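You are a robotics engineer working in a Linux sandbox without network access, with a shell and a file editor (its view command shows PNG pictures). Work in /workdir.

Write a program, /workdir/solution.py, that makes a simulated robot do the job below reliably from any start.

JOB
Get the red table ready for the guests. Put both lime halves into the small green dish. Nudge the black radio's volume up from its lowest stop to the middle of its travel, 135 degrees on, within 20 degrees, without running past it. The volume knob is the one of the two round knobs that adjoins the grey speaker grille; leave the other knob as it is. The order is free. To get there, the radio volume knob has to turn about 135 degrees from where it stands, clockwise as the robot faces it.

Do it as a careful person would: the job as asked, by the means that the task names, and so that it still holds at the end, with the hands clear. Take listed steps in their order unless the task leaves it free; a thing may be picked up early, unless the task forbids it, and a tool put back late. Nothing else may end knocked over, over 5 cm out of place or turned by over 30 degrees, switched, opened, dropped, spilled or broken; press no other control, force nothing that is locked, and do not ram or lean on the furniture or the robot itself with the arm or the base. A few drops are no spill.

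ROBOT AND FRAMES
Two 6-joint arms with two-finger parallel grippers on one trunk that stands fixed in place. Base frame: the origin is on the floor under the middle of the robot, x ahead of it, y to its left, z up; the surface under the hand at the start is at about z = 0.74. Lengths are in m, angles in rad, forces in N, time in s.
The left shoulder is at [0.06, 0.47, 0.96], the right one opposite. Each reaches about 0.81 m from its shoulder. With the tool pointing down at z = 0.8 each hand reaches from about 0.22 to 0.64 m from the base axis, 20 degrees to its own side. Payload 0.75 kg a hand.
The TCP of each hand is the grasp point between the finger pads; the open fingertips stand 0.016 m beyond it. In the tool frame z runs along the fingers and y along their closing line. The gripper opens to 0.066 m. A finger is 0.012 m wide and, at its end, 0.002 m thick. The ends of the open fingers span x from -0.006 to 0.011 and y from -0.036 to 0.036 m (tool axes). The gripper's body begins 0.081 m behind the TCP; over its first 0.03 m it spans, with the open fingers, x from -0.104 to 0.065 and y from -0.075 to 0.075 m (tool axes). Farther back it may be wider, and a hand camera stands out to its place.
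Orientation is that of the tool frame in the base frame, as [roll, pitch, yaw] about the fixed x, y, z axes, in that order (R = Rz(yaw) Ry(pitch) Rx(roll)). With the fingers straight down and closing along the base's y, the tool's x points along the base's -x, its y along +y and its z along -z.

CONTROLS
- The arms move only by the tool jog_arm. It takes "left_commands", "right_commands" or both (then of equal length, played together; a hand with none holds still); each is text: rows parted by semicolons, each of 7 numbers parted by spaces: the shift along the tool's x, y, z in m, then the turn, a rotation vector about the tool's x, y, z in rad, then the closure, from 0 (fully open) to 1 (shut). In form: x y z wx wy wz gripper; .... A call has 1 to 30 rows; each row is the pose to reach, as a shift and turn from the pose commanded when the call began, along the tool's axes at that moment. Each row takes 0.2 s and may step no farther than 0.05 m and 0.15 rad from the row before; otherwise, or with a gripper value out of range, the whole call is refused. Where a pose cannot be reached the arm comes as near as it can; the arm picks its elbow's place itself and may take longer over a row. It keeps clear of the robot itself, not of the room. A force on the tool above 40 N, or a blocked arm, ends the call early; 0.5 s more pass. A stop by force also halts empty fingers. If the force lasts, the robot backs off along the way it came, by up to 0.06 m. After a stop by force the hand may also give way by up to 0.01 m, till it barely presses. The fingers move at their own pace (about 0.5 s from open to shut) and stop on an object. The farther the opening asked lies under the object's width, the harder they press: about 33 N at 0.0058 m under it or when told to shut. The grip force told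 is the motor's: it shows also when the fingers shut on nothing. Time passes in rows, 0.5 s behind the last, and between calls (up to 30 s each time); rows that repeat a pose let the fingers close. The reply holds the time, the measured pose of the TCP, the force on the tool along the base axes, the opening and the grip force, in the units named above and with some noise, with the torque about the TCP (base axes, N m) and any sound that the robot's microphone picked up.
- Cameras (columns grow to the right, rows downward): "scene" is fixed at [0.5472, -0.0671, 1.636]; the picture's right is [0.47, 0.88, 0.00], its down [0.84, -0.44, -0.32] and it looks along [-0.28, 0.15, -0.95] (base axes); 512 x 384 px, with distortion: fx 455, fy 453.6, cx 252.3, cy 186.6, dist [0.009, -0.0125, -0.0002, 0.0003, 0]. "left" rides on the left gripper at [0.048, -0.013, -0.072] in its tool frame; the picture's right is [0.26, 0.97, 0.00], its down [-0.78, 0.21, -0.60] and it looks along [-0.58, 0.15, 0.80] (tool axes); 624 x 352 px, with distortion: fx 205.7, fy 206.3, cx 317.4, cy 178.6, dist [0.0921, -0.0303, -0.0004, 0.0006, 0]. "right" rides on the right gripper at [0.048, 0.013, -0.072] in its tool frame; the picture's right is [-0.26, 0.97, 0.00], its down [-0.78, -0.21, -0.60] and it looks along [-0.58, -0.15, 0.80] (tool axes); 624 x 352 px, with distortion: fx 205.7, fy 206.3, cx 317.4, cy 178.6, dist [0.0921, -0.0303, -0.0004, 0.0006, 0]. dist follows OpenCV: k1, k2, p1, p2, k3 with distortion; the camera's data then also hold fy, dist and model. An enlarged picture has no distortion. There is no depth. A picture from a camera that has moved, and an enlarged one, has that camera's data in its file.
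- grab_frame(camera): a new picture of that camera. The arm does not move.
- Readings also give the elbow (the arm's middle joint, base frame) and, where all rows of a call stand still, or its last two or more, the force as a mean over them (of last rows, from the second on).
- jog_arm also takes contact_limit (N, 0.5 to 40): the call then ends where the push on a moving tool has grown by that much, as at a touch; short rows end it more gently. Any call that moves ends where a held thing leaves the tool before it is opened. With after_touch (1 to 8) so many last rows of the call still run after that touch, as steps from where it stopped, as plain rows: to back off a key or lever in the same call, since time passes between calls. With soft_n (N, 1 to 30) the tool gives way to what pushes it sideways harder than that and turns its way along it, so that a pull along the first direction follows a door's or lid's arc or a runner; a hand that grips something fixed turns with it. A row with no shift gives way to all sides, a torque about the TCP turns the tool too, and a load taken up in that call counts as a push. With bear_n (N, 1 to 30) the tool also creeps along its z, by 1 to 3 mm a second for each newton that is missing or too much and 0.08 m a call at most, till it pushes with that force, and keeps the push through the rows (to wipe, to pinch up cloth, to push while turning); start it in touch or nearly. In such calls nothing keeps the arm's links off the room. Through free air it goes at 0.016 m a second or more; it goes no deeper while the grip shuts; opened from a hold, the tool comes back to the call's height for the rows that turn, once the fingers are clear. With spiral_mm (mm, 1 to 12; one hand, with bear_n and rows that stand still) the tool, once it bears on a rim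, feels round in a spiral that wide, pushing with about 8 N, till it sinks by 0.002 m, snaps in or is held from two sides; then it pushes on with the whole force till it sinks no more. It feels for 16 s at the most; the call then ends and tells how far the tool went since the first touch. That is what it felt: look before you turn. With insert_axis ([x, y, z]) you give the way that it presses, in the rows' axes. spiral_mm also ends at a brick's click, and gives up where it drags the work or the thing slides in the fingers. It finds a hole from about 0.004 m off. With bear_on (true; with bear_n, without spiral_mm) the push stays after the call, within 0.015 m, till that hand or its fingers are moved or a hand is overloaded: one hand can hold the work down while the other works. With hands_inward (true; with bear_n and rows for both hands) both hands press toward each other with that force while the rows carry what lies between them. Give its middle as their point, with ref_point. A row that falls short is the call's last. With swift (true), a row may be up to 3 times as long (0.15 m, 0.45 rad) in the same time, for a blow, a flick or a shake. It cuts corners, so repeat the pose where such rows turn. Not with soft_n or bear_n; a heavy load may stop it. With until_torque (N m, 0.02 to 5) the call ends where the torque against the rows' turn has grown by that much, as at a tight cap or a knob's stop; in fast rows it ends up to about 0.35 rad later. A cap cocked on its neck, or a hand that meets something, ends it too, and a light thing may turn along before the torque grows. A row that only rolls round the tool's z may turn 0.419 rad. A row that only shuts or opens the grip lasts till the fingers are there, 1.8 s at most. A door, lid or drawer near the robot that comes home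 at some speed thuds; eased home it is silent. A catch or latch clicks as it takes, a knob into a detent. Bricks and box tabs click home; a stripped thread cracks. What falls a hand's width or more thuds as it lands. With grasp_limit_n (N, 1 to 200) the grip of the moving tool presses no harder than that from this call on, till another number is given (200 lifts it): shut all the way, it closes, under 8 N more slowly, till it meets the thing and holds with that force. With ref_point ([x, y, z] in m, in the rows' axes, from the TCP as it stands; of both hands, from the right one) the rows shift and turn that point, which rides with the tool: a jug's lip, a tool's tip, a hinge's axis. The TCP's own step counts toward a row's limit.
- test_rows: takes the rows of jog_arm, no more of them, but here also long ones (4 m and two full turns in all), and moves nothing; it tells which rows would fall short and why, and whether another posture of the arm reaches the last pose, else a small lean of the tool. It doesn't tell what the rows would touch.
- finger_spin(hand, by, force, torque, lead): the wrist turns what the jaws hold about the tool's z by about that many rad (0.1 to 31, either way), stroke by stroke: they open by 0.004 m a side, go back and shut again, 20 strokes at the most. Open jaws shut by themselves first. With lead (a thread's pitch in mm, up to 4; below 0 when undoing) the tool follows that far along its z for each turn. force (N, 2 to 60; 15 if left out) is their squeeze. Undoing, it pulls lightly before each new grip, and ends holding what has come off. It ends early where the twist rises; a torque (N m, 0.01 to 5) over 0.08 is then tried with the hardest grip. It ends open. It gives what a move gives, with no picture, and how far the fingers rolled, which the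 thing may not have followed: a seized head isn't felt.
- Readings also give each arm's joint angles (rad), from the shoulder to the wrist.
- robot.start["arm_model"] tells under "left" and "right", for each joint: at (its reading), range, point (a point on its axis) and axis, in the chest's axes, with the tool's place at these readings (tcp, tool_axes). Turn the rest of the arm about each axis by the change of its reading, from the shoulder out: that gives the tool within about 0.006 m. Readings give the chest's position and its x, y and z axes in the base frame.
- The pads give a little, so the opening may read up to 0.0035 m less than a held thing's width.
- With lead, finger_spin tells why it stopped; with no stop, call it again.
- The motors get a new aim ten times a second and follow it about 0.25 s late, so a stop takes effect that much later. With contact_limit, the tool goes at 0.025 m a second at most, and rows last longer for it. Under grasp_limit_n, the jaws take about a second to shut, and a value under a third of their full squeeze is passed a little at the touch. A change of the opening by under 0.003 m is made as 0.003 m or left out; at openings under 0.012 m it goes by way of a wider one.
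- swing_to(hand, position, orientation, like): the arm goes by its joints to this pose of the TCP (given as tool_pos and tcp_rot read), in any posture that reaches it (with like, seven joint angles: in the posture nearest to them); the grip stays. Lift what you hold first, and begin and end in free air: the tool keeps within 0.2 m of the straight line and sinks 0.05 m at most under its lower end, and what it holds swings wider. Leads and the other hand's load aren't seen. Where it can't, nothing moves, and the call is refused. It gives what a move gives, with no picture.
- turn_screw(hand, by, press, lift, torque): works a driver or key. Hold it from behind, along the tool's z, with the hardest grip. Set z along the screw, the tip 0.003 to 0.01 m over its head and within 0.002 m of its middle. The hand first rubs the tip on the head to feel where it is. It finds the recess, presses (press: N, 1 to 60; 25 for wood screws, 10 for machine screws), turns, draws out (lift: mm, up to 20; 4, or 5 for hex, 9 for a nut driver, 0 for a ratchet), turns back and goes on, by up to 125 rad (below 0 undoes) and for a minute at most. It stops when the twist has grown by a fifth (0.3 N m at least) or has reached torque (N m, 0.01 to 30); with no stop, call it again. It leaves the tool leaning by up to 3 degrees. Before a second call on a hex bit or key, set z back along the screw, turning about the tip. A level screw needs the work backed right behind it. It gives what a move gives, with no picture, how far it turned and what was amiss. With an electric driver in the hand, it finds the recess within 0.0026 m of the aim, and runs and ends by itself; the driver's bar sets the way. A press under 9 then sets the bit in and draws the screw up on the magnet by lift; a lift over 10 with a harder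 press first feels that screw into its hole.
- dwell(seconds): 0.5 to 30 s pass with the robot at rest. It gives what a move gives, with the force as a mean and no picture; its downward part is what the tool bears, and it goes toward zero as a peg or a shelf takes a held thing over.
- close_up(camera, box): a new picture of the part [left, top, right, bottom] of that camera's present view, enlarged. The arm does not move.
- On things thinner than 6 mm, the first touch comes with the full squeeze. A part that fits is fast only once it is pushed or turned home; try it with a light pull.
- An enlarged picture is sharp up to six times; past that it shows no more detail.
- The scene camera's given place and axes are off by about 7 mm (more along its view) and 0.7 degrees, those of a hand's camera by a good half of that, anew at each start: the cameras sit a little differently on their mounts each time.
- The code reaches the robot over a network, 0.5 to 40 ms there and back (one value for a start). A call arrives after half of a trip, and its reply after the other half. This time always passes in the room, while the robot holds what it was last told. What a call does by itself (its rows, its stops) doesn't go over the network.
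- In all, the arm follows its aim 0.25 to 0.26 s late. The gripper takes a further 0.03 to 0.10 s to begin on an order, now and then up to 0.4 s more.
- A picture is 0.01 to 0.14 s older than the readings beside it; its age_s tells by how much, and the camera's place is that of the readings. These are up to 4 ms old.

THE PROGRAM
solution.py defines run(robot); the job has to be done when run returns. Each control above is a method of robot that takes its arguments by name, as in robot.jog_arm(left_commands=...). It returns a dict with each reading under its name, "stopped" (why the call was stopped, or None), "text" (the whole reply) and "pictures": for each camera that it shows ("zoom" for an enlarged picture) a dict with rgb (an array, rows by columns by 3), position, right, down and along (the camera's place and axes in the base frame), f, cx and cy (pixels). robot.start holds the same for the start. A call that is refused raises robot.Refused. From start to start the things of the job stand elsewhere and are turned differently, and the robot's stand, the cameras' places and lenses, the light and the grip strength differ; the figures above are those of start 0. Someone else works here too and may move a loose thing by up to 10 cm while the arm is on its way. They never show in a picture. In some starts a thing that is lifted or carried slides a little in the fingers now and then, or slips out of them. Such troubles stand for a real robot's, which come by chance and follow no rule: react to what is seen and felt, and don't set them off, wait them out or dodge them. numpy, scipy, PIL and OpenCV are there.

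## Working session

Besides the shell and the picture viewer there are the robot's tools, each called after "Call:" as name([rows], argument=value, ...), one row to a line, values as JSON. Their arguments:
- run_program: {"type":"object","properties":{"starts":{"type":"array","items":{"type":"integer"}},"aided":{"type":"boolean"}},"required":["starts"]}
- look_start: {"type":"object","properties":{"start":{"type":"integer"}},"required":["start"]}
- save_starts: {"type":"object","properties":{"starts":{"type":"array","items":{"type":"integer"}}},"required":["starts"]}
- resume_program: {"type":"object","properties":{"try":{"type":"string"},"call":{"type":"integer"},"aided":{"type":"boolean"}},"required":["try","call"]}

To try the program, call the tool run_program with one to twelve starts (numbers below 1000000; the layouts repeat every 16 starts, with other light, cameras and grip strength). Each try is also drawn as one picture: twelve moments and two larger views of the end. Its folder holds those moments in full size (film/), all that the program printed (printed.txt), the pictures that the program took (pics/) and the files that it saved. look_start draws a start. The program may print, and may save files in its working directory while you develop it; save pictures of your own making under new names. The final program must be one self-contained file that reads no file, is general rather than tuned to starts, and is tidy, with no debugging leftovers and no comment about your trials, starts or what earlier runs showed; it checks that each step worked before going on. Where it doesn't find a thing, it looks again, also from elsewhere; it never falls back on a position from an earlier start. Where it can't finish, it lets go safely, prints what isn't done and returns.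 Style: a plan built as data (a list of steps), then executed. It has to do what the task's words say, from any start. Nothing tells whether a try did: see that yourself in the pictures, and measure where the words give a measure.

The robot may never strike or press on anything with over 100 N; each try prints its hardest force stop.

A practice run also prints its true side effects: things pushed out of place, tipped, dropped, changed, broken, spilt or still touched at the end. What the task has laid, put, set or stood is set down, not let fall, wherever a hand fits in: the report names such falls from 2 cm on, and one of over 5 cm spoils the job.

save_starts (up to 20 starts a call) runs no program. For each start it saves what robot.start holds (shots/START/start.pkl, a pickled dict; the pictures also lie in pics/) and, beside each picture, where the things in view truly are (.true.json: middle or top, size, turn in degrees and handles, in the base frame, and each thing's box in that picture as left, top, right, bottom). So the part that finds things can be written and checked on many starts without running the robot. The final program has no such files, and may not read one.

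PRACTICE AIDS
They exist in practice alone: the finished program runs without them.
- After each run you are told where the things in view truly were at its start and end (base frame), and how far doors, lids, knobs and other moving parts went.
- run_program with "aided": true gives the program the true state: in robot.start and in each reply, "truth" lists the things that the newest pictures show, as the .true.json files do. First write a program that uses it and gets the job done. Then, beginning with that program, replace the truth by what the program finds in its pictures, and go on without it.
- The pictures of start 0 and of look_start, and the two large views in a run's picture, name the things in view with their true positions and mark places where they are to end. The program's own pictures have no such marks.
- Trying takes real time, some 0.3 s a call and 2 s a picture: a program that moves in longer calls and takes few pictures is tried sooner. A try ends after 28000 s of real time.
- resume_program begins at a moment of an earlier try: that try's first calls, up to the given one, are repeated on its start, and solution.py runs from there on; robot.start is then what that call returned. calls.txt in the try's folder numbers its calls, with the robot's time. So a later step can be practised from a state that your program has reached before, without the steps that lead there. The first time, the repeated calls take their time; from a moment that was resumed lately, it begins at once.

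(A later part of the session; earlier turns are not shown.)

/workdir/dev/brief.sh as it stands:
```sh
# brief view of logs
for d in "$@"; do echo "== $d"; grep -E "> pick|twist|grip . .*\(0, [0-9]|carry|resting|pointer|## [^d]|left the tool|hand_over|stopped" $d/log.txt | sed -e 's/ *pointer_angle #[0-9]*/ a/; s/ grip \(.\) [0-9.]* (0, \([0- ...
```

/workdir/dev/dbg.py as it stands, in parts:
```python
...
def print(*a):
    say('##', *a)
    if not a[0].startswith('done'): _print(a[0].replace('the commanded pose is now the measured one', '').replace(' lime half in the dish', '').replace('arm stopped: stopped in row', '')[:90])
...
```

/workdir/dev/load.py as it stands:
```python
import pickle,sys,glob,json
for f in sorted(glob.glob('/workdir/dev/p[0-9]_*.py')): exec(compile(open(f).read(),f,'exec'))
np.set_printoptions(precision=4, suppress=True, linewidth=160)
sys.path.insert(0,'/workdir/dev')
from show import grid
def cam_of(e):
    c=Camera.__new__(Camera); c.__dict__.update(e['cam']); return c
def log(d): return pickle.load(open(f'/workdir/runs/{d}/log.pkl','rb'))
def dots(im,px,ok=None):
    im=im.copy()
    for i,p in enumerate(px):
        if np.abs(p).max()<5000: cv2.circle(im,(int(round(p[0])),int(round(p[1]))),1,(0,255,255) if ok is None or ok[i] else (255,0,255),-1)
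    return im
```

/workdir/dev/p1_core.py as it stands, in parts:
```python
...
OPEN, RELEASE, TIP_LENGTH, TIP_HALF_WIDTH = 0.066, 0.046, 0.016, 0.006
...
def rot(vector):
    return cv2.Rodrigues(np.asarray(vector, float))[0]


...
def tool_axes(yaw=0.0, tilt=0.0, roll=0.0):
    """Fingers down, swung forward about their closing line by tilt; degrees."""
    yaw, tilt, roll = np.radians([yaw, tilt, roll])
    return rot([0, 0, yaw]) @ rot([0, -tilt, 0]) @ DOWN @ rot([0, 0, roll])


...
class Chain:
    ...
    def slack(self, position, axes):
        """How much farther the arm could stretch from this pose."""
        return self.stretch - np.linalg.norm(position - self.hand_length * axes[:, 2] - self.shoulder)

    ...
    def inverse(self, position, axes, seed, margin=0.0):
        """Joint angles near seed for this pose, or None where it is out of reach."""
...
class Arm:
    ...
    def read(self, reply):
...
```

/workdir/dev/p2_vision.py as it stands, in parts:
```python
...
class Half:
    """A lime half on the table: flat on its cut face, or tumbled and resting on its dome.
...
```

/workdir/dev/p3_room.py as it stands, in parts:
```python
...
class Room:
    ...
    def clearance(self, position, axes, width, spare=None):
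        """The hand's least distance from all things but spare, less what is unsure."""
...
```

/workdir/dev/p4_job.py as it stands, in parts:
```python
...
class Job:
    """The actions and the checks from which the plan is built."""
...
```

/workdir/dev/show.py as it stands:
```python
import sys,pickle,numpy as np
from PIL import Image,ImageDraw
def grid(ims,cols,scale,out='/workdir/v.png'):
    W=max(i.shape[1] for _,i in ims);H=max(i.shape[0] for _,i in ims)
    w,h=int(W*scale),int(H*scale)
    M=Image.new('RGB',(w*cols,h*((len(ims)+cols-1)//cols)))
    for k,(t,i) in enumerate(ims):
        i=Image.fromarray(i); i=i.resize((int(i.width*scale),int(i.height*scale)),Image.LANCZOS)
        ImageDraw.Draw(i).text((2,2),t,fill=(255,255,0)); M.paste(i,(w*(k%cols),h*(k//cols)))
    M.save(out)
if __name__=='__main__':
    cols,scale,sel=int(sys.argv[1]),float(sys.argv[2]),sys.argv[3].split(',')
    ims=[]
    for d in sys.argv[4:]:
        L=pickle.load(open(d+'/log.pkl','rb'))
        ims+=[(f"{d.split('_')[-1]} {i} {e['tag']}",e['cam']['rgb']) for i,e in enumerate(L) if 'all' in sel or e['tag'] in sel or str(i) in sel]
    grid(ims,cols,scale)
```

```bash
cd /workdir; sh dev/brief.sh runs/011_start7 runs/011_start30 runs/011_start18 runs/011_start19
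```

```text
== runs/011_start7

> left [0.2735 0.1083 0.74 ] 30 -8; tw [-1.1 2.4 -0.2]; g6 0.038 4.5 ; c -20 -8.0; c -10 -8.0; rp [-0.006 0.002 0.0049];
> right [ 0.3879 -0.0894 0.74 ] 150 -16; tw [2.2 1.2 0.3]; g6 0.0605 5.2 ; g6 0.0395 6.6 ; c -100 -24.0;## second lime half in the dish: the right arm has no clear way; g6 0.0387 4.1 ; c 150 -16.0; SLIP t103.9 r1;## second lime half in the dish: the right arm stopped: stopped in row; g6 0.006 0.0 ;
> right [ 0.3884 -0.0993 0.74 ] 150 -16; tw [2.2 1.3 0.3]; g6 0.0395 4.6 ; c -100 -24.0;## second lime half in the dish: the right arm has no clear way; g6 0.0393 4.1 ; c 150 -16.0; SLIP t143.7 r5;## second lime half in the dish: the right arm stopped: stopped in row; g6 0.0205 5.3 ;
> right [ 0.3929 -0.0981 0.74 ] 140 -24; tw [2.1 1.7 0. ]; g6 0.0597 4.2 ; g6 0.0357 1.3 ; c -100 -24.0;## second lime half in the dish: the right arm has no clear way; g6 0.0343 4.8 ; c 140 -24.0;
> right [ 0.3897 -0.1031 0.74 ] 150 -16; tw [2.1 1.5 0.1]; g6 0.0387 5.3 ; c -100 -24.0;## second lime half in the dish: the right arm has no clear way;## second lime half in the dish: the right arm stopped: stopped in row; g6 0.0103 0.1 ;
> right [ 0.3909 -0.1032 0.74 ] 150 -16; tw [2.6 1.6 0.2]; g6 0.0395 5.3 ; c -100 -24.0;## second lime half in the dish: the right arm has no clear way; g6 0.0395 4.3 ; c 150 -16.0;
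> right [ 0.3934 -0.1021 0.74 ] 140 -24; tw [2. 1.4 0.1]; g6 0.0568 5.6 ; g6 0.04 5.6 ; c -100 -24.0;## second lime half in the dish: the right arm has no clear way; g6 0.0398 5.1 ; c 140 -24.0;
> right [ 0.3921 -0.1063 0.74 ] 140 -24; tw [ 1.8 1.7 -0.1]; g6 0.039 5.5 ; c -100 -24.0;## second lime half in the dish: the right arm has no clear way; g6 0.039 6.3 ; c 140 -24.0;
> right [ 0.3954 -0.1045 0.74 ] 140 -24; tw [2.4 1.7 0.1]; g6 0.0575 4.4 ; g6 0.0398 4.5 ; c -100 -24.0;## second lime half in the dish: the right arm has no clear way; g6 0.0398 4.1 ; c 140 -24.0;
> right [ 0.3952 -0.1065 0.74 ] 140 -24; tw [2.4 1.7 0.1]; g6 0.0563 4.5 ; g6 0.0395 5.5 ; c -100 -24.0;## second lime half in the dish: the right arm has no clear way; g6 0.0395 4.9 ; c 140 -24.0;
> right [ 0.3943 -0.1089 0.74 ] 140 -24; tw [2.4 1.8 0.1]; g6 0.0605 4.8 ; g6 0.0405 0.1 ; c -100 -24.0;## second lime half in the dish: the right arm has no clear way; g6 0.0387 4.3 ; c 140 -24.0;## NOT DONE: second lime half in the dish (the right arm has no clear ; tw [ 1.5 3.3 -2. ]; a 1.2; g14 0.0293 13.0 ; a 38.3; g14 0.0293 12.1 ; a 91.1; g14 0.029 13.1 ; a 128.5;
> right [ 0.3951 -0.108 0.74 ] 140 -24; tw [ 2.4 1.4 -0.8]; g6 0.0605 5.0 ; g6 0.0403 4.9 ; c -100 -24.0;## both lime halves still in the dish: the right arm has no clear way; g6 0.04 5.2 ; c 140 -24.0;
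> right [ 0.3933 -0.1111 0.74 ] 140 -24; tw [ 2.3 1.4 -0.8]; g6 0.061 4.2 ; g6 0.04 4.0 ; c -100 -24.0;## both lime halves still in the dish: the right arm has no clear way; g6 0.039 6.0 ; c 140 -24.0; SLIP t649.6 r7;## both lime halves still in the dish: the right arm stopped: stopped ; g6 0.0307 6.1 ; c 140 -24.0;
> right [ 0.3967 -0.116 0.74 ] 150 -24; tw [ 2.5 1.4 -0.7]; g6 0.0405 4.4 ; c -100 -24.0;## both lime halves still in the dish: the right arm has no clear way; g6 0.039 6.9 ; c 150 -24.0; SLIP t694.5 r7;## both lime halves still in the dish: the right arm stopped: stopped ; g6 0.03 6.1 ; c 150 -24.0;
> right [ 0.4002 -0.1151 0.74 ] 150 -24; tw [ 2.5 1.3 -0.7]; g6 0.0605 5.1 ; g6 0.04 6.0 ; c -100 -24.0;## both lime halves still in the dish: the right arm has no clear way; g6 0.0395 4.9 ; c 150 -24.0;## NOT DONE: both lime halves still in the dish (the right arm has no ;
== runs/011_start30

> right [ 0.3652 -0.1248 0.74 ] 30 8;## first lime half in the dish: the half is no longer where it was see;
> right [ 0.3015 -0.0884 0.74 ] 30 8; tw [ 0.6 -0.2 -0. ]; g6 0.0386 5.8 ; c 30 8.0; SLIP t95.0 r1;## first lime half in the dish: the right arm stopped: stopped in row ; g6 0.0159 0.0 ;
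> right [ 0.2964 -0.0957 0.74 ] 30 8; tw [ 0.8 -0.3 -0. ]; g6 0.0383 5.4 ; c 30 8.0; rp [0.006 0.002 0.005];
> right [0.2997 0.0329 0.74 ] 20 8; tw [ 0.8 -0.4 -0. ]; g6 0.036 5.9 ; c 30 8.0; SLIP t184.0 r3;## first lime half in the dish: the right arm stopped: stopped in row ; g6 0.0046 0.0 ;
> right [0.3 0.0382 0.74 ] 20 8; tw [ 1. -0.5 -0. ]; g6 0.0397 5.1 ; c 30 8.0; SLIP t222.0 r4;## first lime half in the dish: the right arm stopped: stopped in row ; g6 0.0067 0.0 ;
> right [0.297 0.0342 0.74 ] 30 8; tw [ 1. -0.3 0. ]; g6 0.038 4.6 ; c 30 8.0; SLIP t263.1 r4;## first lime half in the dish: the right arm stopped: stopped in row ; g6 0.0029 0.1 ;
> right [0.2958 0.035 0.74 ] 30 8; tw [ 0.8 -0.2 0. ]; g6 0.0386 6.1 ; c 30 8.0; SLIP t313.6 r6;## first lime half in the dish: the right arm stopped: stopped in row ; g6 0.0 15.7 ;
> right [0.3469 0.0099 0.74 ] -10 16; tw [ 1. -1.5 -0.2]; g6 0.0389 9.6 ; c 30 16.0; rp [0.012 0.008 0.0039];## second lime half in the dish: a half or the dish is out of reach; tw [ 1.9 -0.2 2. ]; a 0.6; g14 0.029 12.8 ; a 43.5; g14 0.029 12.8 ; a 90.3; g14 0.0287 12.3 ; a 131.8;## both lime halves still in the dish: a half or the dish is out of re;## both lime halves still in the dish: a half or the dish is out of re;## both lime halves still in the dish: a half or the dish is out of re;## both lime halves still in the dish: a half or the dish is out of re;## NOT DONE: both lime halves still in the dish (a half or the dish is;
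== runs/011_start18

> left [ 0.3211 -0.0101 0.74 ] -30 0; tw [-2.9 -1. -0.5]; g6 0.0402 5.0 ; c -10 -0.0; rp [-0.004 0. 0.0056];
> left [0.4672 0.0357 0.74 ] 0 32; tw [-2.3 0.3 -0. ];## second lime half in the dish: the half is no longer where it was se;## second lime half in the dish: a half or the dish is out of reach;## second lime half in the dish: a half or the dish is out of reach;## second lime half in the dish: a half or the dish is out of reach;## second lime half in the dish: a half or the dish is out of reach;## second lime half in the dish: a half or the dish is out of reach;## second lime half in the dish: a half or the dish is out of reach;## second lime half in the dish: a half or the dish is out of reach;## second lime half in the dish: a half or the dish is out of reach;## second lime half in the dish: a half or the dish is out of reach;## NOT DONE: second lime half in the dish (a half or the dish is out o; tw [-0.4 -0.5 -0.7]; a 0.6; g14 0.0289 13.9 ; a 31.8; g14 0.0281 12.2 ; a 65.9; g14 0.0281 13.1 ; a 89.7; g14 0.0289 14.1 ; a 129.8;## both lime halves still in the dish: a half or the dish is out of re;## both lime halves still in the dish: a half or the dish is out of re;## both lime halves still in the dish: a half or the dish is out of re;## both lime halves still in the dish: a half or the dish is out of re;## NOT DONE: both lime halves still in the dish (a half or the dish is;
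== runs/011_start19

> left [ 0.3329 -0.0615 0.74 ] -30 16; tw [ 1.7 -2.3 -0.2];## first lime half in the dish: the half is no longer where it was see;
> left [0.2702 0.0742 0.74 ] -140 16; tw [ 2.5 -1.6 -0.3]; g6 0.0393 6.1 ; c -20 16.0; rp [ 0.006 -0.002 0.0056];
> left [ 0.3232 -0.1202 0.74 ] -60 24; tw [ 2.6 -0.7 -0.2]; g6 0.0387 6.0 ; c -20 16.0; rp [-0.02 0.006 0.0245]; tw [ 0. -2.7 1. ]; a 0.5; g14 0.029 12.5 ; a 41.4; g14 0.0293 11.7 ; a 91.9; g14 0.0291 13.2 ; a 128.4;
```

```bash
cd /workdir; grep -n -B14 -A4 "held thing" runs/011_start30/log.txt | cut -c1-210 | sed -n 1,110p
```

```text
58- mv r 83.4 1 [ 0.288 -0.096 0.863] e [-1.7 -2. -3.6] F [1.0, 1.3, 5.9] w 0.0661 
59- find_limes #20 [(([ 0.3012, -0.0671, 0.7364]), '', 1.2)]
60- mv r 85.8 1 [ 0.295 -0.071 0.8 ] e [1.3 1.2 3.8] F [-5.5, -12.0, 3.8] w 0.0661 
61- find_limes #21 [(([ 0.3011, -0.0673, 0.7383]), '', 1.2)]
62- twist [ 0.6 -0.2 -0. ] [ 0.6 -0.2 -0. ]
63- mv r 86.9 1 [ 0.298 -0.069 0.781] e [0.9 0.3 0.8] F [-7.0, -11.9, 4.7] w 0.0661 
64- find_limes #22 [(([ 0.3016, -0.0664, 0.7386]), '', 1.2)]
65- mv r 88.3 1 [ 0.301 -0.067 0.757] e [ 0.5 0.9 -0.3] F [-6.1, -12.1, 4.8] w 0.0661 
66- find_limes #23 [(([ 0.3018, -0.0663, 0.7389]), '', 1.2)]
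67- grip r 91.2 (0, 6) 0.0386 5.8 
68- mv r 92.3 1 [ 0.303 -0.065 0.77 ] e [ -1.1 -5.1 -10.5] F [0.9, 2.8, -10.4] w 0.0386 
69-> put_in_dish right
70- carry yaw 30.0 tilt 8.0
71- mv r 94.0 1 [ 0.302 -0.07  0.811] e [4.5 3.2 0.7] F [1.1, 1.4, -7.8] w 0.0394 
72: mv r 95.0 1 [ 0.302 -0.07  0.811] e [3.2 1.3 3.6] F [-6.5, -10.0, -0.4] w 0.0249 stopped in row 1 (right hand): the held thing left the tool; the commanded pose is now the measured one
73:## first lime half in the dish: the right arm stopped: stopped in row 1 (right hand): the held thing left the tool; the commanded pose is now the measured one
74- grip r 95.7 (0, 6) 0.0159 0.0 
75- grip r 96.6 (0.0259,) 0.0258 0.0 
76- mv r 97.8 1 [ 0.298 -0.071 0.874] e [-0.4 -0.1 -5.3] F [1.5, 1.6, -9.9] w 0.0258 
77- grip r 98.7 (0.066,) 0.0658 0.0 
--
138- mv r 172.4 1 [0.295 0.052 0.78 ] e [-1.4 0.3 -3.2] F [5.9, 15.3, -1.7] w 0.0661 
139- mv r 173.3 1 [0.295 0.052 0.78 ] e [-3.1 -2.1 -4.6] F [5.7, 13.4, -3.4] w 0.0661 
140- find_limes #44 [(([0.3002, 0.0536, 0.7385]), '', 1.2)]
141- mv r 174.5 1 [0.299 0.053 0.757] e [-1.6 2.9 3.1] F [-8.0, -20.4, 5.4] w 0.0661 
142- find_limes #45 [(([0.3003, 0.0538, 0.7385]), '', 1.2)]
143- mv r 175.5 1 [0.296 0.052 0.781] e [ -1.6 -6.6 -15.9] F [9.8, 22.6, -8.6] w 0.0661 
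144- mv r 176.5 1 [0.296 0.052 0.781] e [ 0.2 0.6 -2.9] F [0.0, 2.1, -8.9] w 0.0661 
145- find_limes #46 [(([0.2999, 0.0539, 0.7385]), '', 1.2)]
146- mv r 177.7 1 [0.299 0.053 0.757] e [-1.1 1.2 2.3] F [-7.8, -19.9, 5.0] w 0.0661 
147- find_limes #47 [(([0.3003, 0.0537, 0.7386]), '', 1.2)]
148- grip r 180.7 (0, 6) 0.036 5.9 
149- mv r 181.9 1 [0.298 0.056 0.773] e [1.4 1. 2. ] F [1.6, 4.2, -9.4] w 0.036 
150-> put_in_dish right
151- carry yaw 30.0 tilt 8.0
152: mv r 184.0 1 [0.3  0.057 0.813] e [0.4 2.1 4.7] F [-0.3, -0.8, -0.2] w 0.0194 stopped in row 3 (right hand): the held thing left the tool; the commanded pose is now the measured one
153:## first lime half in the dish: the right arm stopped: stopped in row 3 (right hand): the held thing left the tool; the commanded pose is now the measured one
154- grip r 184.8 (0, 6) 0.0046 0.0 
155- mv r 186.2 1 [0.292 0.056 0.876] e [-0.9 -0.9 -8.6] F [1.0, 1.6, -8.9] w 0.0 
156- grip r 187.5 (0.066,) 0.0661 0.2 
157- mv r 191.1 1 [ 0.27 -0.42 1.03] e [-3.6 -1.8 4.4] F [1.6, 0.9, -7.6] w 0.0661 
--
170- mv r 210.6 1 [0.285 0.033 0.863] e [-9.7 1.9 -2.2] F [2.0, 1.2, 5.7] w 0.0661 
171- mv r 211.4 1 [0.285 0.033 0.863] e [-4.4 3.9 -0.3] F [-3.9, -9.8, -3.0] w 0.0661 
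172- find_limes #53 [(([0.2998, 0.0594, 0.7372]), '', 1.2)]
173- mv r 213.4 1 [0.293 0.057 0.8 ] e [0.6 2.5 0.5] F [-8.7, -19.4, 3.3] w 0.0661 
174- find_limes #54 [(([0.2998, 0.0593, 0.7379]), '', 1.2)]
175- twist [ 0.2 -0.1 -0. ] [ 1. -0.5 -0. ]
176- mv r 214.6 1 [0.296 0.058 0.78 ] e [-0.5 0.8 -0.9] F [-9.1, -20.1, 4.2] w 0.0661 
177- find_limes #55 [(([0.3001, 0.0594, 0.7382]), '', 1.2)]
178- mv r 215.8 1 [0.299 0.059 0.757] e [-0.8 0.4 -0.8] F [-7.9, -20.2, 5.8] w 0.0661 
179- find_limes #56 [(([0.3008, 0.0592, 0.7384]), '', 1.2)]
180- grip r 218.5 (0, 6) 0.0397 5.1 
181- mv r 219.6 1 [0.299 0.063 0.77 ] e [ 0.6 -3.6 -8.6] F [-1.8, -4.5, -5.6] w 0.0394 
182-> put_in_dish right
183- carry yaw 30.0 tilt 8.0
184: mv r 222.0 1 [0.3  0.059 0.81 ] e [ -3.  -1.9 -11.3] F [2.9, 8.3, 0.8] w 0.0238 stopped in row 4 (right hand): the held thing left the tool; the commanded pose is now the measured one
185:## first lime half in the dish: the right arm stopped: stopped in row 4 (right hand): the held thing left the tool; the commanded pose is now the measured one
186- grip r 223.1 (0, 6) 0.0067 0.0 
187- mv r 224.2 1 [0.29 0.057 0.858] e [-1.4 -1.2 -7. ] F [0.1, 1.8, -7.5] w 0.0 
188- grip r 225.3 (0.066,) 0.0661 0.0 
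189- mv r 228.9 1 [ 0.27 -0.42 1.03] e [-2.6 -0.1 0.2] F [3.7, 0.9, -7.0] w 0.0661 
--
202- mv r 251.7 1 [0.283 0.026 0.863] e [-7.5 0.5 -7.8] F [1.6, 3.1, 6.0] w 0.0661 
203- mv r 252.5 1 [0.283 0.026 0.863] e [-3.  3. -0.2] F [-1.8, -2.3, -6.8] w 0.0661 
204- find_limes #62 [(([0.2975, 0.0564, 0.7374]), '', 1.2)]
205- mv r 254.7 1 [0.291 0.053 0.801] e [1.4 0.3 0.4] F [-7.7, -18.7, 4.5] w 0.0661 
206- find_limes #63 [(([0.2971, 0.0561, 0.738 ]), '', 1.2)]
207- twist [-0.  0.2 0.1] [ 1. -0.3 0. ]
208- mv r 255.7 1 [0.293 0.054 0.78 ] e [ 1.6 -0.1 -0.2] F [-4.8, -12.3, 3.9] w 0.0661 
209- find_limes #64 [(([0.2975, 0.0559, 0.7385]), '', 1.2)]
210- mv r 257.0 1 [0.297 0.055 0.757] e [1. 1.6 1.1] F [-7.9, -19.8, 5.5] w 0.0661 
211- find_limes #65 [(([0.2976, 0.0559, 0.7385]), '', 1.2)]
212- grip r 259.6 (0, 6) 0.038 4.6 
213- mv r 260.8 1 [0.3  0.058 0.772] e [-0.9 -0.7 -7.4] F [0.1, 0.1, -8.6] w 0.038 
214-> put_in_dish right
215- carry yaw 30.0 tilt 8.0
216: mv r 263.1 1 [0.299 0.058 0.812] e [0.3 2.3 5.2] F [1.1, 1.8, 2.0] w 0.0159 stopped in row 4 (right hand): the held thing left the tool; the commanded pose is now the measured one
217:## first lime half in the dish: the right arm stopped: stopped in row 4 (right hand): the held thing left the tool; the commanded pose is now the measured one
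218- grip r 263.9 (0, 6) 0.0029 0.1 
219- mv r 265.0 1 [0.292 0.055 0.877] e [ -0.9 -0.6 -10.5] F [1.0, 0.4, -7.9] w 0.0 
220- mv r 265.8 1 [0.292 0.055 0.877] e [-1.4 -0.2 -0.9] F [10.8, 26.5, -0.9] w 0.0 
221- grip r 266.9 (0.066,) 0.0655 0.0 
--
242- mv r 299.6 1 [0.295 0.056 0.757] e [-5.5 5.9 1.2] F [-7.9, -19.5, 5.1] w 0.0655 
243- find_limes #74 [(([0.2958, 0.0563, 0.7387]), '', 1.2)]
244- mv r 300.9 1 [0.292 0.054 0.781] e [ -7.4 -1.8 -10.5] F [7.6, 22.8, -7.5] w 0.0655 
245- mv r 301.8 1 [0.292 0.054 0.781] e [-5.4 -0.1 -3.4] F [-0.1, 4.7, -7.8] w 0.0655 
246- mv r 302.8 1 [0.292 0.054 0.781] e [-3.3 1.9 1.7] F [2.2, 5.6, -6.2] w 0.0655 
247- mv r 303.5 1 [0.292 0.054 0.781] e [-1.7 1.6 1.5] F [1.5, 5.9, 1.6] w 0.0655 
248- find_limes #75 [(([0.2958, 0.0563, 0.7381]), '', 1.2)]
249- mv r 304.9 1 [0.295 0.056 0.757] e [0.2 2.7 0.2] F [-9.1, -18.4, 5.6] w 0.0655 
250- find_limes #76 [(([0.2962, 0.0566, 0.7386]), '', 1.18)]
251- grip r 308.1 (0, 6) 0.0386 6.1 
252- mv r 309.3 1 [0.297 0.059 0.77 ] e [-0.2 2.4 2.8] F [0.9, 0.9, -9.0] w 0.0386 
253-> put_in_dish right
254- carry yaw 30.0 tilt 8.0
255- mv r 310.8 1 [0.297 0.062 0.81 ] e [0.5 1.7 2.9] F [1.3, 3.9, -9.2] w 0.0386 
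256: mv r 313.6 1 [0.421 0.002 0.81 ] e [-2.  0.5 -5.4] F [4.5, 5.2, 0.5] w 0.0154 stopped in row 6 (right hand): the held thing left the tool; the commanded pose is now the measured one
257:## first lime half in the dish: the right arm stopped: stopped in row 6 (right hand): the held thing left the tool; the commanded pose is now the measured one
258- grip r 314.4 (0, 6) 0.0 15.7 
259- mv r 315.7 1 [ 0.412 -0.002 0.865] e [-1.3 0.4 -6.6] F [7.4, 9.2, -6.0] w 0.0 
260- grip r 316.8 (0.066,) 0.0661 0.0 
261- mv r 320.3 1 [ 0.27 -0.42 1.03] e [-2.4 -1.1 2.3] F [10.9, 2.7, 2.3] w 0.0661 
```

```bash
cd /workdir; grep -n -A32 "resting_place" runs/011_start30/log.txt | cut -c1-250 | tail -34; ls runs/011_start30
```

```text
--
291: resting_place #86 [0.012 0.008 0.0039]
292- mv r 363.9 1 [0.441 0.012 0.818] e [-2.3 -1.6 -2.8] F [-15.9, -19.9, 1.1] w 0.0391 
293- mv r 364.7 1 [0.441 0.012 0.818] e [-0.7 0.2 -0.7] F [-15.9, -21.5, 1.3] w 0.0391 
294- find_dish #87 (([0.4281, 0.0061, 0.7772]), 0.39)
295- mv r 366.7 1 [0.439 0.014 0.768] e [ 1.1 -1. -1.3] F [3.6, 4.5, 8.5] w 0.0383 
296- find_dish #88 (([0.4238, 0.0029, 0.7777]), 0.45)
297- grip r 368.5 (0.046,) 0.0447 0.1 
298- mv r 370.1 1 [0.43 0.007 0.831] e [-2. -1.7 -3.7] F [9.5, 11.8, -6.7] w 0.0467 
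299- grip r 371.1 (0.066,) 0.0658 0.0 
300-> survey
301- mv r 372.4 1 [ 0.413 -0.003 0.886] e [-0.8 -1.2 0.4] F [14.6, 20.3, -2.7] w 0.0658 
302- mv r 375.8 1 [ 0.27 -0.42 1.03] e [-2.2 -1.9 2.4] F [11.1, 2.5, 2.8] w 0.0658 
303- find_dish #88 (([ 0.4377, -0.0104, 0.7776]), 1.0)
304- find_dish #89 (([ 0.4363, -0.0091, 0.7747]), 1.0)
305- limes_in_dish #89 2
306- find_limes #89 [(([ 0.4327, -0.0116, 0.7376]), '', 1.01), (([0.4675, 0.0061, 0.7377]), '', 0.85)]
307- find_limes #89 [(([0.4684, 0.0073, 0.7405]), '', 0.91), (([ 0.8288, -0.2406, 0.7398]), ([81., 6.]), 0.65), (([ 0.2973, -0.3596, 0.7401]), ([ 42., -11.]), 0.48), (([ 0.3575, -0.3584, 0.7401]), ([ 45., -23.]), 0.48), (([ 0.4764, -0.3578, 0.7401]),
308- find_limes #90 [(([ 0.8329, -0.2352, 0.7387]), ([-50., -1.]), 0.57)]
309- find_limes #91 []
310- find_limes #92 []
311- find_limes #93 []
312-## done: first lime half in the dish
313-## second lime half in the dish: a half or the dish is out of reach
314-> survey
315- find_dish #93 (([ 0.438 , -0.0106, 0.7777]), 1.0)
316- find_dish #94 (([ 0.4363, -0.0091, 0.7746]), 1.0)
317- limes_in_dish #94 2
318- find_limes #94 [(([ 0.4328, -0.0117, 0.7375]), '', 1.03), (([0.4675, 0.0061, 0.7376]), '', 0.85)]
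319- find_limes #94 [(([0.4684, 0.0072, 0.7405]), '', 0.93), (([ 0.8333, -0.2376, 0.7399]), ([-10., -21.]), 0.91), (([ 0.2976, -0.3501, 0.74 ]), ([-80., -3.]), 0.49), (([ 0.3574, -0.3587, 0.7401]), ([ 46., -23.]), 0.48), (([ 0.476 , -0.3575, 0.7401])
320- find_limes #95 []
321- find_limes #96 []
322- find_limes #97 []
323- find_limes #98 []
calls.txt
film
film.png
lags.pkl
log.pkl
log.txt
pics
printed.txt
solution.py
```

```bash
cd /workdir; python3 - <<'E'
exec(open('dev/load.py').read())
L=log('011_start30')
ims=[(f'30 {i}',L[i]['cam']['rgb']) for i in (89,90)]
L=log('011_start19')
s=[i for i,e in enumerate(L) if e['tag']=='scene']; print(s,len(L))
ims+=[(f'19 {i}',L[i]['cam']['rgb']) for i in s[-2:]]
L=log('011_start18')
s=[i for i,e in enumerate(L) if e['tag']=='scene']; print(s,len(L))
ims+=[(f'18 {i}',L[i]['cam']['rgb']) for i in s[-1:]]
from PIL import Image
ims+=[('18 scene',np.array(Image.open(sorted(glob.glob('runs/011_start18/pics/*scene.png'))[-1]).convert('RGB')))]
grid(ims,3,0.8)
E
```

```text
[5, 6, 7, 8, 9, 10, 14, 15, 16, 17, 18, 19, 27, 28, 29, 30, 31, 39, 40, 41, 42, 43, 57, 58, 59, 60, 61] 62
[5, 6, 7, 15, 16, 20, 21, 22, 23, 24, 25, 26, 27, 28, 29, 30, 31, 32, 33, 34, 35, 36, 37, 38, 39, 40, 41, 42, 43, 44, 45, 46, 47, 48, 49, 70, 71, 72, 73, 74, 75, 76, 77, 78, 79, 80, 81, 82, 83, 84] 85
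```

View /workdir/v.png

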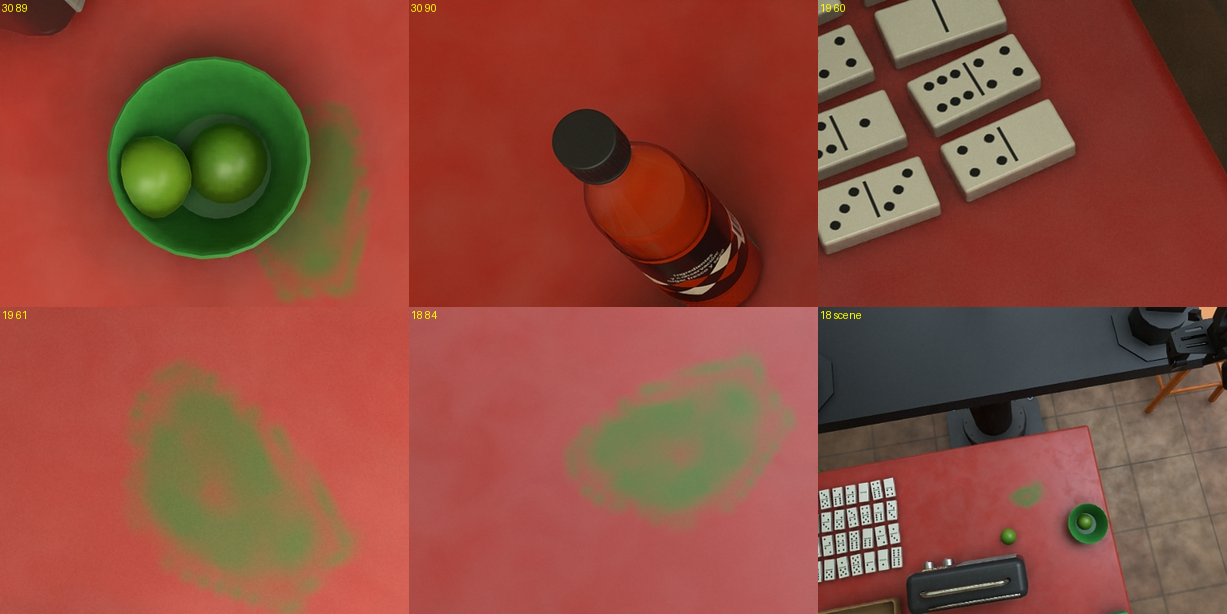

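```bash
cd /workdir; python3 - <<'E'
exec(open('dev/load.py').read())
L=log('011_start19')
print([(i,e['tag']) for i,e in enumerate(L) if 27<=i<=44])
ims=[(f'19 {i}',L[i]['cam']['rgb']) for i in (27,36,37,38,39,57)]
grid(ims,3,0.7)
E
grep -n -A12 "resting_place" runs/011_start19/log.txt | cut -c1-200; grep -n -A2 "limes_in_dish" runs/011_start19/log.txt | cut -c1-200
```

```text
[(27, 'scene'), (28, 'scene'), (29, 'scene'), (30, 'scene'), (31, 'scene'), (32, 'see_lime'), (33, 'see_lime'), (34, 'see_lime'), (35, 'see_lime'), (36, 'come_to_dish'), (37, 'see_dish_below'), (38, 'see_dish_below'), (39, 'scene'), (40, 'scene'), (41, 'scene'), (42, 'scene'), (43, 'scene'), (44, 'look_for_radio')]
78: resting_place #24 [ 0.006 -0.002  0.0056]
79- mv l 103.8 1 [0.505 0.097 0.809] e [-3.4 -2.1 -1.1] F [-16.7, 13.7, 1.7] w 0.0391 
80- mv l 104.5 1 [0.505 0.097 0.809] e [-0.1 -1.2 -0.3] F [-16.5, 13.9, 1.8] w 0.0391 
81- find_dish #25 (([0.498 , 0.0987, 0.779 ]), 0.58)
82- mv l 106.3 1 [0.504 0.097 0.763] e [-0.4 0.9 0.1] F [2.8, -1.8, 6.7] w 0.0391 
83- find_dish #26 (([0.4973, 0.0969, 0.7793]), 0.64)
84- grip l 107.7 (0.046,) 0.0461 0.1 
85- mv l 109.2 1 [0.494 0.101 0.832] e [-1.3 0.9 -7.4] F [13.7, -10.5, -6.9] w 0.0461 
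86- grip l 110.2 (0.066,) 0.066 0.1 
87-> survey
88- mv l 111.3 1 [0.477 0.107 0.884] e [ 1.9 -0.2 1.8] F [16.1, -13.7, -4.2] w 0.066 
89- mv l 114.3 1 [0.27 0.42 1.03] e [-2.4 -0.9 3.1] F [10.2, -3.1, 2.8] w 0.066 
90- find_dish #26 (([0.496 , 0.0729, 0.7747]), 0.7)
--
119: resting_place #36 [-0.02  0.006  0.0245]
120- mv l 150.3 1 [0.479 0.112 0.816] e [ 2.9 -4.3 4.8] F [14.2, -13.5, -5.8] w 0.0387 
121- mv l 151.0 1 [0.479 0.112 0.816] e [ 0. -0.4 1.2] F [15.8, -14.2, -7.0] w 0.0387 
122- find_dish #37 (([0.4977, 0.1031, 0.7771]), 0.8)
123- mv l 152.6 1 [0.476 0.11 0.782] e [0.6 0.1 3.5] F [1.2, -0.8, 11.6] w 0.0385 
124- find_dish #38 (([0.4991, 0.1007, 0.7779]), 0.62)
125- grip l 154.4 (0.046,) 0.0455 0.1 
126- mv l 155.9 1 [0.468 0.113 0.855] e [-1.9 -0.9 2.4] F [1.4, -0.6, -9.1] w 0.0455 
127- grip l 156.9 (0.066,) 0.0655 0.0 
128-> survey
129- mv l 159.8 1 [0.27 0.42 1.03] e [-5.4 -1.5 -0.4] F [9.7, -2.3, 2.3] w 0.0655 
130- find_dish #38 (([0.4958, 0.074 , 0.7751]), 0.61)
131- find_dish #39 (([0.4966, 0.0744, 0.7669]), 1.0)
27: limes_in_dish #5 0
28- find_limes #5 []
29- find_limes #5 [(([ 0.334 , -0.0606, 0.7381]), '', 1.2), (([0.2712, 0.0735, 0.7383]), '', 0.85), (([ 0.4159, -0.354 , 0.7403]), ([ 45., -21.]), 0.47), (([ 0.2987, -0.3527, 0.7404]), ([ 48., -21.]),
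--
51: limes_in_dish #14 0
52- find_limes #14 []
53- find_limes #14 [(([ 0.3241, -0.119 , 0.7382]), '', 1.2), (([0.2711, 0.0736, 0.7382]), '', 0.91), (([ 0.4156, -0.3535, 0.7399]), ([ 43., -20.]), 0.54), (([ 0.2985, -0.3524, 0.7403]), ([ 43., -19.])
--
92: limes_in_dish #27 1
93- find_limes #27 [(([0.5037, 0.0718, 0.7296]), '', 1.18)]
94- find_limes #27 [(([ 0.3242, -0.1192, 0.7383]), '', 1.2), (([0.5036, 0.0717, 0.7379]), '', 1.2), (([ 0.2985, -0.3523, 0.7403]), ([ 49., -21.]), 0.51), (([ 0.4159, -0.354 , 0.7402]), ([ 45., -21.]),
--
132: limes_in_dish #39 2
133- find_limes #39 [(([0.5048, 0.0725, 0.7298]), '', 0.97)]
134- find_limes #39 [(([0.504 , 0.0731, 0.7388]), '', 0.99), (([ 0.3568, -0.3526, 0.7402]), ([ 44., -25.]), 0.52), (([ 0.4155, -0.3535, 0.7397]), ([ 47., -24.]), 0.51), (([ 0.2982, -0.3525, 0.7402]), 
--
201: limes_in_dish #57 2
202- find_limes #57 [(([0.5049, 0.0725, 0.7297]), '', 0.99)]
203- find_limes #57 [(([0.5041, 0.0734, 0.7388]), '', 0.91), (([ 0.4155, -0.3533, 0.7398]), ([ 38., -18.]), 0.5), (([ 0.3558, -0.3519, 0.74 ]), ([ 33., -25.]), 0.5), (([ 0.2981, -0.3525, 0.7401]), ([ 
```

View /workdir/v.png

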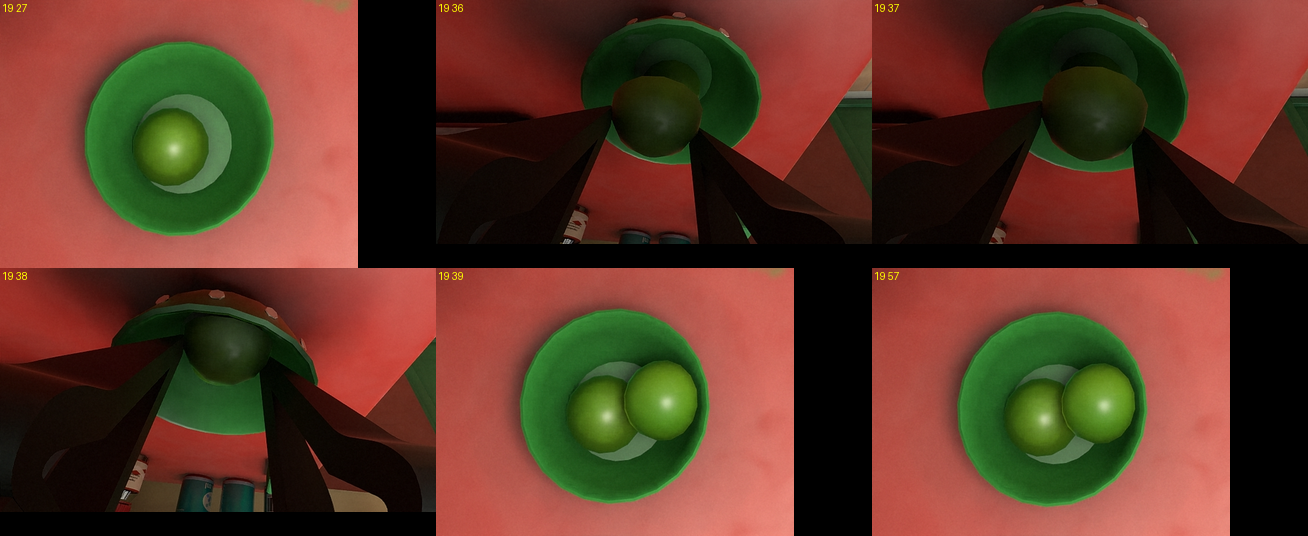

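```bash
cd /workdir; cat dev/an7.py | head -40; grep -n "find_radio\|radio_from\|find_limes #2[0-9]\|find_dish #2[0-2]" runs/011_start18/log.txt | cut -c1-200 | head -20; ls shots | head -20; python3 -c "
import json
for t in json.load(open('shots/2/pics/000_scene.true.json')) if 0 else []: pass
"; ls shots/2 shots/2/pics
```

```text
exec(open('dev/load.py').read())
import time
class Fake: pass
for i in range(16):
    f=Fake(); f.start=pickle.load(open(f'shots/{i}/start.pkl','rb'))
    T=json.load(open(f'shots/{i}/pics/000_scene.true.json'))['things']
    get=lambda n:[np.array(t['centre']) for t in T if t['name']==n]
    J=Job(f); R=J.room; R.limes=[p-[0,0,.01] for p in get('lime half')]; R.dish=get('lime dish')[0]+[0,0,.021]; R.radio=(get('radio volume knob')[0]-[.008,0,0],np.eye(3))
    a=J.arms['left']; t=time.time(); o=[]
    for spot,sp,w in [(l,l,OPEN) for l in R.limes]+[(R.dish-0.03*UP,R.dish,0.048)]:
        st=R.stances(a,spot,w,[sp]); b=sorted(st.items(),key=lambda kv:-kv[1][0])[:2]
        o.append([(tl,y,round(1000*R.clearance(spot-0.016*tool_axes(y,tl)[:,2],tool_axes(y,tl),w,[sp]))) for tl,(m,y) in b])
    r=J.arms['right']; J.knob=R.radio; q=r.chain.inverse(*J.knob_pose(0,0),[1,0.4,0,-1.4,0.8,2.2][:2]+[2,-1.4,.8,2.2])
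    print(i,o,round(time.time()-t,1),q[3:].round(2))
20: find_radio #4 (([ 0.5433, -0.1377, 0.7901]), ([-2.7, 2. , 3.2]), ([1. , 1. , 0.85]))
24: radio_from_above #4 (([ 0.5362, -0.1466, 0.796 ]), ([-0. , 0. , 1.2]))
88: find_dish #20 (([0.5214, 0.221 , 0.7761]), 1.0)
90: find_limes #20 [(([0.5162, 0.2197, 0.7391]), '', 1.2)]
91: find_limes #20 [(([0.5209, 0.0191, 0.7404]), '', 1.2), (([0.5143, 0.2209, 0.7385]), '', 1.03), (([0.427 , 0.0551, 0.7399]), '', 0.82)]
92: find_limes #21 [(([0.5218, 0.0192, 0.7366]), '', 1.05)]
93: find_limes #22 []
96: find_dish #22 (([0.5211, 0.2194, 0.7763]), 1.0)
99: find_limes #23 [(([0.5162, 0.2197, 0.7389]), '', 1.2)]
100: find_limes #23 [(([0.5209, 0.019 , 0.7404]), '', 1.2), (([0.5144, 0.2206, 0.7385]), '', 1.2), (([0.4274, 0.0553, 0.7399]), '', 0.8)]
101: find_limes #24 [(([0.5218, 0.0192, 0.7367]), '', 1.1)]
102: find_limes #25 []
108: find_limes #26 [(([0.5162, 0.2197, 0.739 ]), '', 1.2)]
109: find_limes #26 [(([0.5209, 0.0191, 0.7404]), '', 1.2), (([0.5143, 0.22 , 0.7385]), '', 1.2), (([0.4272, 0.0554, 0.7398]), '', 0.8)]
110: find_limes #27 [(([0.5218, 0.0192, 0.7366]), '', 1.05)]
111: find_limes #28 []
117: find_limes #29 [(([0.5162, 0.2197, 0.7391]), '', 1.2)]
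118: find_limes #29 [(([0.5209, 0.0191, 0.7404]), '', 1.2), (([0.5145, 0.221 , 0.7386]), '', 1.07), (([0.4269, 0.0553, 0.7399]), '', 0.82)]
179: find_radio #50 (([ 0.5437, -0.1359, 0.7909]), ([-2.8, 1.8, 3.2]), ([1. , 1. , 0.85]))
0
1
10
11
12
13
14
15
2
3
4
5
6
7
8
9
shots/2:
pics
start.pkl

shots/2/pics:
000_left.json
000_left.png
000_left.true.json
000_right.json
000_right.png
000_right.true.json
000_scene.json
000_scene.png
000_scene.true.json
```

```bash
cd /workdir; cat > dev/an14.py <<'E'
exec(open('dev/load.py').read())
class Fake: pass
f=Fake(); f.start=pickle.load(open(f'shots/2/start.pkl','rb'))
T=json.load(open(f'shots/2/pics/000_scene.true.json'))['things']
for t in T:
    if 'domino' not in t['name']: print(t['name'],t.get('centre'),t.get('size'))
J=Job(f); R=J.room
R.radio=(np.array([0.5433,-0.1377,0.796]),rot([0,0,np.radians(3.2)])); R.dish=np.array([0.5214,0.221,0.781]); lime=Half(np.array([0.5218,0.0192,0.74])); R.limes=[lime]
for a in J.arms.values():
  print(a.hand,a.chain.stretch,a.chain.hand_length,a.chain.shoulder, a.chain.limits.round(2).tolist())
  for tilt in (24,32,40,48):
    o=[]
    for yaw in range(-40,41,10):
        axes=tool_axes(yaw,tilt); poses=[lime.foot-(TIP_LENGTH+b)*axes[:,2] for b in (0,0.06,0.12)]
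        o.append((yaw,round(1000*min(a.chain.slack(p,axes) for p in poses)),round(1000*min(R.clearance(p,axes,OPEN,lime) for p in poses)),int(all(a.chain.inverse(p,axes,a.chain.at,0.15) is not None for p in poses))))
    print(tilt,o)
E
python3 dev/an14.py
```

```text
lime half [0.476, 0.018, 0.75] [0.042, 0.042, 0.019]
lime dish [0.534, 0.205, 0.76] [0.1, 0.095, 0.041]
lime half [0.329, -0.025, 0.75] [0.042, 0.042, 0.019]
radio volume knob [0.561, -0.152, 0.796] None
radio tuning knob [0.561, -0.199, 0.796] None
radio [0.612, -0.1, 0.836] [0.26, 0.086, 0.192]
left 0.6058391069341071 0.19971932805815265 [0.0601 0.4701 0.96  ] [[-3.05, 3.05], [-1.82, 1.22], [0.03, 3.11], [-3.05, 3.05], [-1.83, 2.2], [-3.05, 3.05]]
24 [(-40, 47, -34, 1), (-30, 45, -34, 1), (-20, 39, -28, 1), (-10, 30, -30, 0), (0, 20, -31, 0), (10, 7, -34, 0), (20, -7, -34, 0), (30, -23, -34, 0), (40, -46, -32, 0)]
32 [(-40, 73, -24, 1), (-30, 69, -23, 1), (-20, 61, -21, 1), (-10, 50, -17, 1), (0, 35, -17, 0), (10, 19, -17, 0), (20, 0, -19, 0), (30, -19, -22, 0), (40, -50, -24, 0)]
40 [(-40, 96, -14, 1), (-30, 91, -13, 1), (-20, 81, -13, 1), (-10, 66, -13, 1), (0, 48, -9, 0), (10, 28, -13, 0), (20, 5, -13, 0), (30, -19, -13, 0), (40, -55, -13, 0)]
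48 [(-40, 114, -13, 1), (-30, 108, -8, 1), (-20, 97, -2, 1), (-10, 80, 3, 1), (0, 58, 3, 0), (10, 34, 3, 0), (20, 7, 0, 0), (30, -20, -6, 0), (40, -63, -10, 0)]
right 0.60587016959803 0.19971634885506995 [ 0.0601 -0.4699  0.96  ] [[-3.05, 3.05], [-1.82, 1.22], [0.03, 3.11], [-3.05, 3.05], [-1.83, 2.2], [-3.05, 3.05]]
24 [(-40, -78, -34, 0), (-30, -55, -34, 0), (-20, -37, -28, 0), (-10, -23, -30, 0), (0, -10, -31, 0), (10, 1, -34, 0), (20, 10, -34, 0), (30, 16, -34, 0), (40, 20, -32, 0)]
32 [(-40, -83, -24, 0), (-30, -52, -23, 0), (-20, -31, -21, 0), (-10, -12, -17, 0), (0, 5, -17, 0), (10, 20, -17, 0), (20, 32, -19, 0), (30, 41, -22, 0), (40, 45, -24, 1)]
40 [(-40, -89, -14, 0), (-30, -52, -13, 0), (-20, -27, -13, 0), (-10, -4, -13, 0), (0, 17, -9, 0), (10, 36, -13, 0), (20, 51, -13, 1), (30, 62, -13, 1), (40, 68, -13, 1)]
48 [(-40, -98, -13, 0), (-30, -55, -8, 0), (-20, -25, -2, 0), (-10, 2, 3, 0), (0, 26, 3, 0), (10, 48, 3, 0), (20, 66, 0, 1), (30, 79, -6, 1), (40, 87, -10, 1)]
```

```bash
cd /workdir; cat > dev/an15.py <<'E'
import re,glob,numpy as np
num=r'[-+]?\d*\.?\d+(?:e-?\d+)?'
for d in sorted(glob.glob('runs/011_*')+glob.glob('runs/010_*')):
    L=open(d+'/log.txt').read().split('\n')
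    r=[l for l in L if 'find_radio' in l and 'None' not in l][0]; s=[l for l in L if 'radio_from_above' in l]
    if not s: continue
    r=np.array(re.findall(num,r.split('((')[1]),float); s=np.array(re.findall(num,s[0].split('((')[1]),float)
    err=(s-r[:6])[:2]; out=[]
    for i,l in enumerate(L):
        if l.startswith('> pick'):
            p=np.array(re.findall(num,l),float)[:2]
            fl=[]
            for m in L[i+1:]:
                if m.startswith((' grip','##')): break
                if 'find_limes' in m and '(([' in m: fl.append(np.array(re.findall(num,m.split('(([')[1]),float)[:2])
            if len(fl)>2: out.append((l.split()[2][0],((fl[-1]-p)*1000).round().tolist(),((fl[-1]-p-err)*1000).round().tolist()))
    print(d,'yaw hand/scene',r[5],s[5],(err*1000).round(),out[:3])
E
python3 dev/an15.py
```

```text
runs/010_start0 yaw hand/scene 1.4 1.4 [-8. -7.] [('l', [-2.0, -13.0], [7.0, -5.0]), ('l', [-2.0, -6.0], [6.0, 1.0]), ('l', [7.0, 13.0], [15.0, 21.0])]
runs/010_start10 yaw hand/scene -1.1 0.9 [12.  6.] [('l', [14.0, 15.0], [2.0, 9.0]), ('l', [13.0, 16.0], [1.0, 10.0]), ('l', [13.0, 16.0], [1.0, 11.0])]
runs/010_start6 yaw hand/scene -0.9 -0.9 [-17.  -1.] [('l', [-3.0, -4.0], [13.0, -3.0]), ('l', [-5.0, -6.0], [12.0, -5.0]), ('l', [-7.0, -6.0], [10.0, -6.0])]
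runs/011_start10 yaw hand/scene -1.3 0.7 [13.  6.] [('l', [11.0, 14.0], [-2.0, 8.0]), ('l', [11.0, 14.0], [-1.0, 8.0]), ('l', [12.0, 17.0], [-1.0, 11.0])]
runs/011_start17 yaw hand/scene 0.8 -1.2 [ 7. -2.] [('l', [0.0, -8.0], [-7.0, -6.0]), ('l', [-3.0, -3.0], [-10.0, -1.0])]
runs/011_start18 yaw hand/scene 3.2 1.2 [-7. -9.] [('l', [13.0, -11.0], [20.0, -2.0]), ('l', [69.0, -29.0], [76.0, -20.0])]
runs/011_start19 yaw hand/scene -2.5 -0.5 [15. 23.] [('l', [-4.0, 24.0], [-20.0, 1.0]), ('l', [2.0, 26.0], [-13.0, 3.0])]
runs/011_start21 yaw hand/scene 2.7 -1.3 [ -3. -38.] [('l', [4.0, -24.0], [7.0, 14.0]), ('l', [5.0, -23.0], [7.0, 16.0]), ('l', [13.0, -7.0], [16.0, 31.0])]
runs/011_start27 yaw hand/scene -0.7 -0.7 [12.  2.] [('l', [7.0, 19.0], [-5.0, 16.0]), ('l', [5.0, 19.0], [-7.0, 16.0])]
runs/011_start30 yaw hand/scene -3.9 0.1 [-8. 34.] [('r', [0.0, 22.0], [8.0, -12.0]), ('r', [1.0, 22.0], [8.0, -12.0]), ('r', [1.0, 21.0], [8.0, -13.0])]
runs/011_start7 yaw hand/scene 0.0 2.0 [11. -6.] [('l', [-7.0, -7.0], [-17.0, -1.0]), ('r', [-3.0, -5.0], [-14.0, 1.0]), ('r', [-3.0, -5.0], [-14.0, 1.0])]
```

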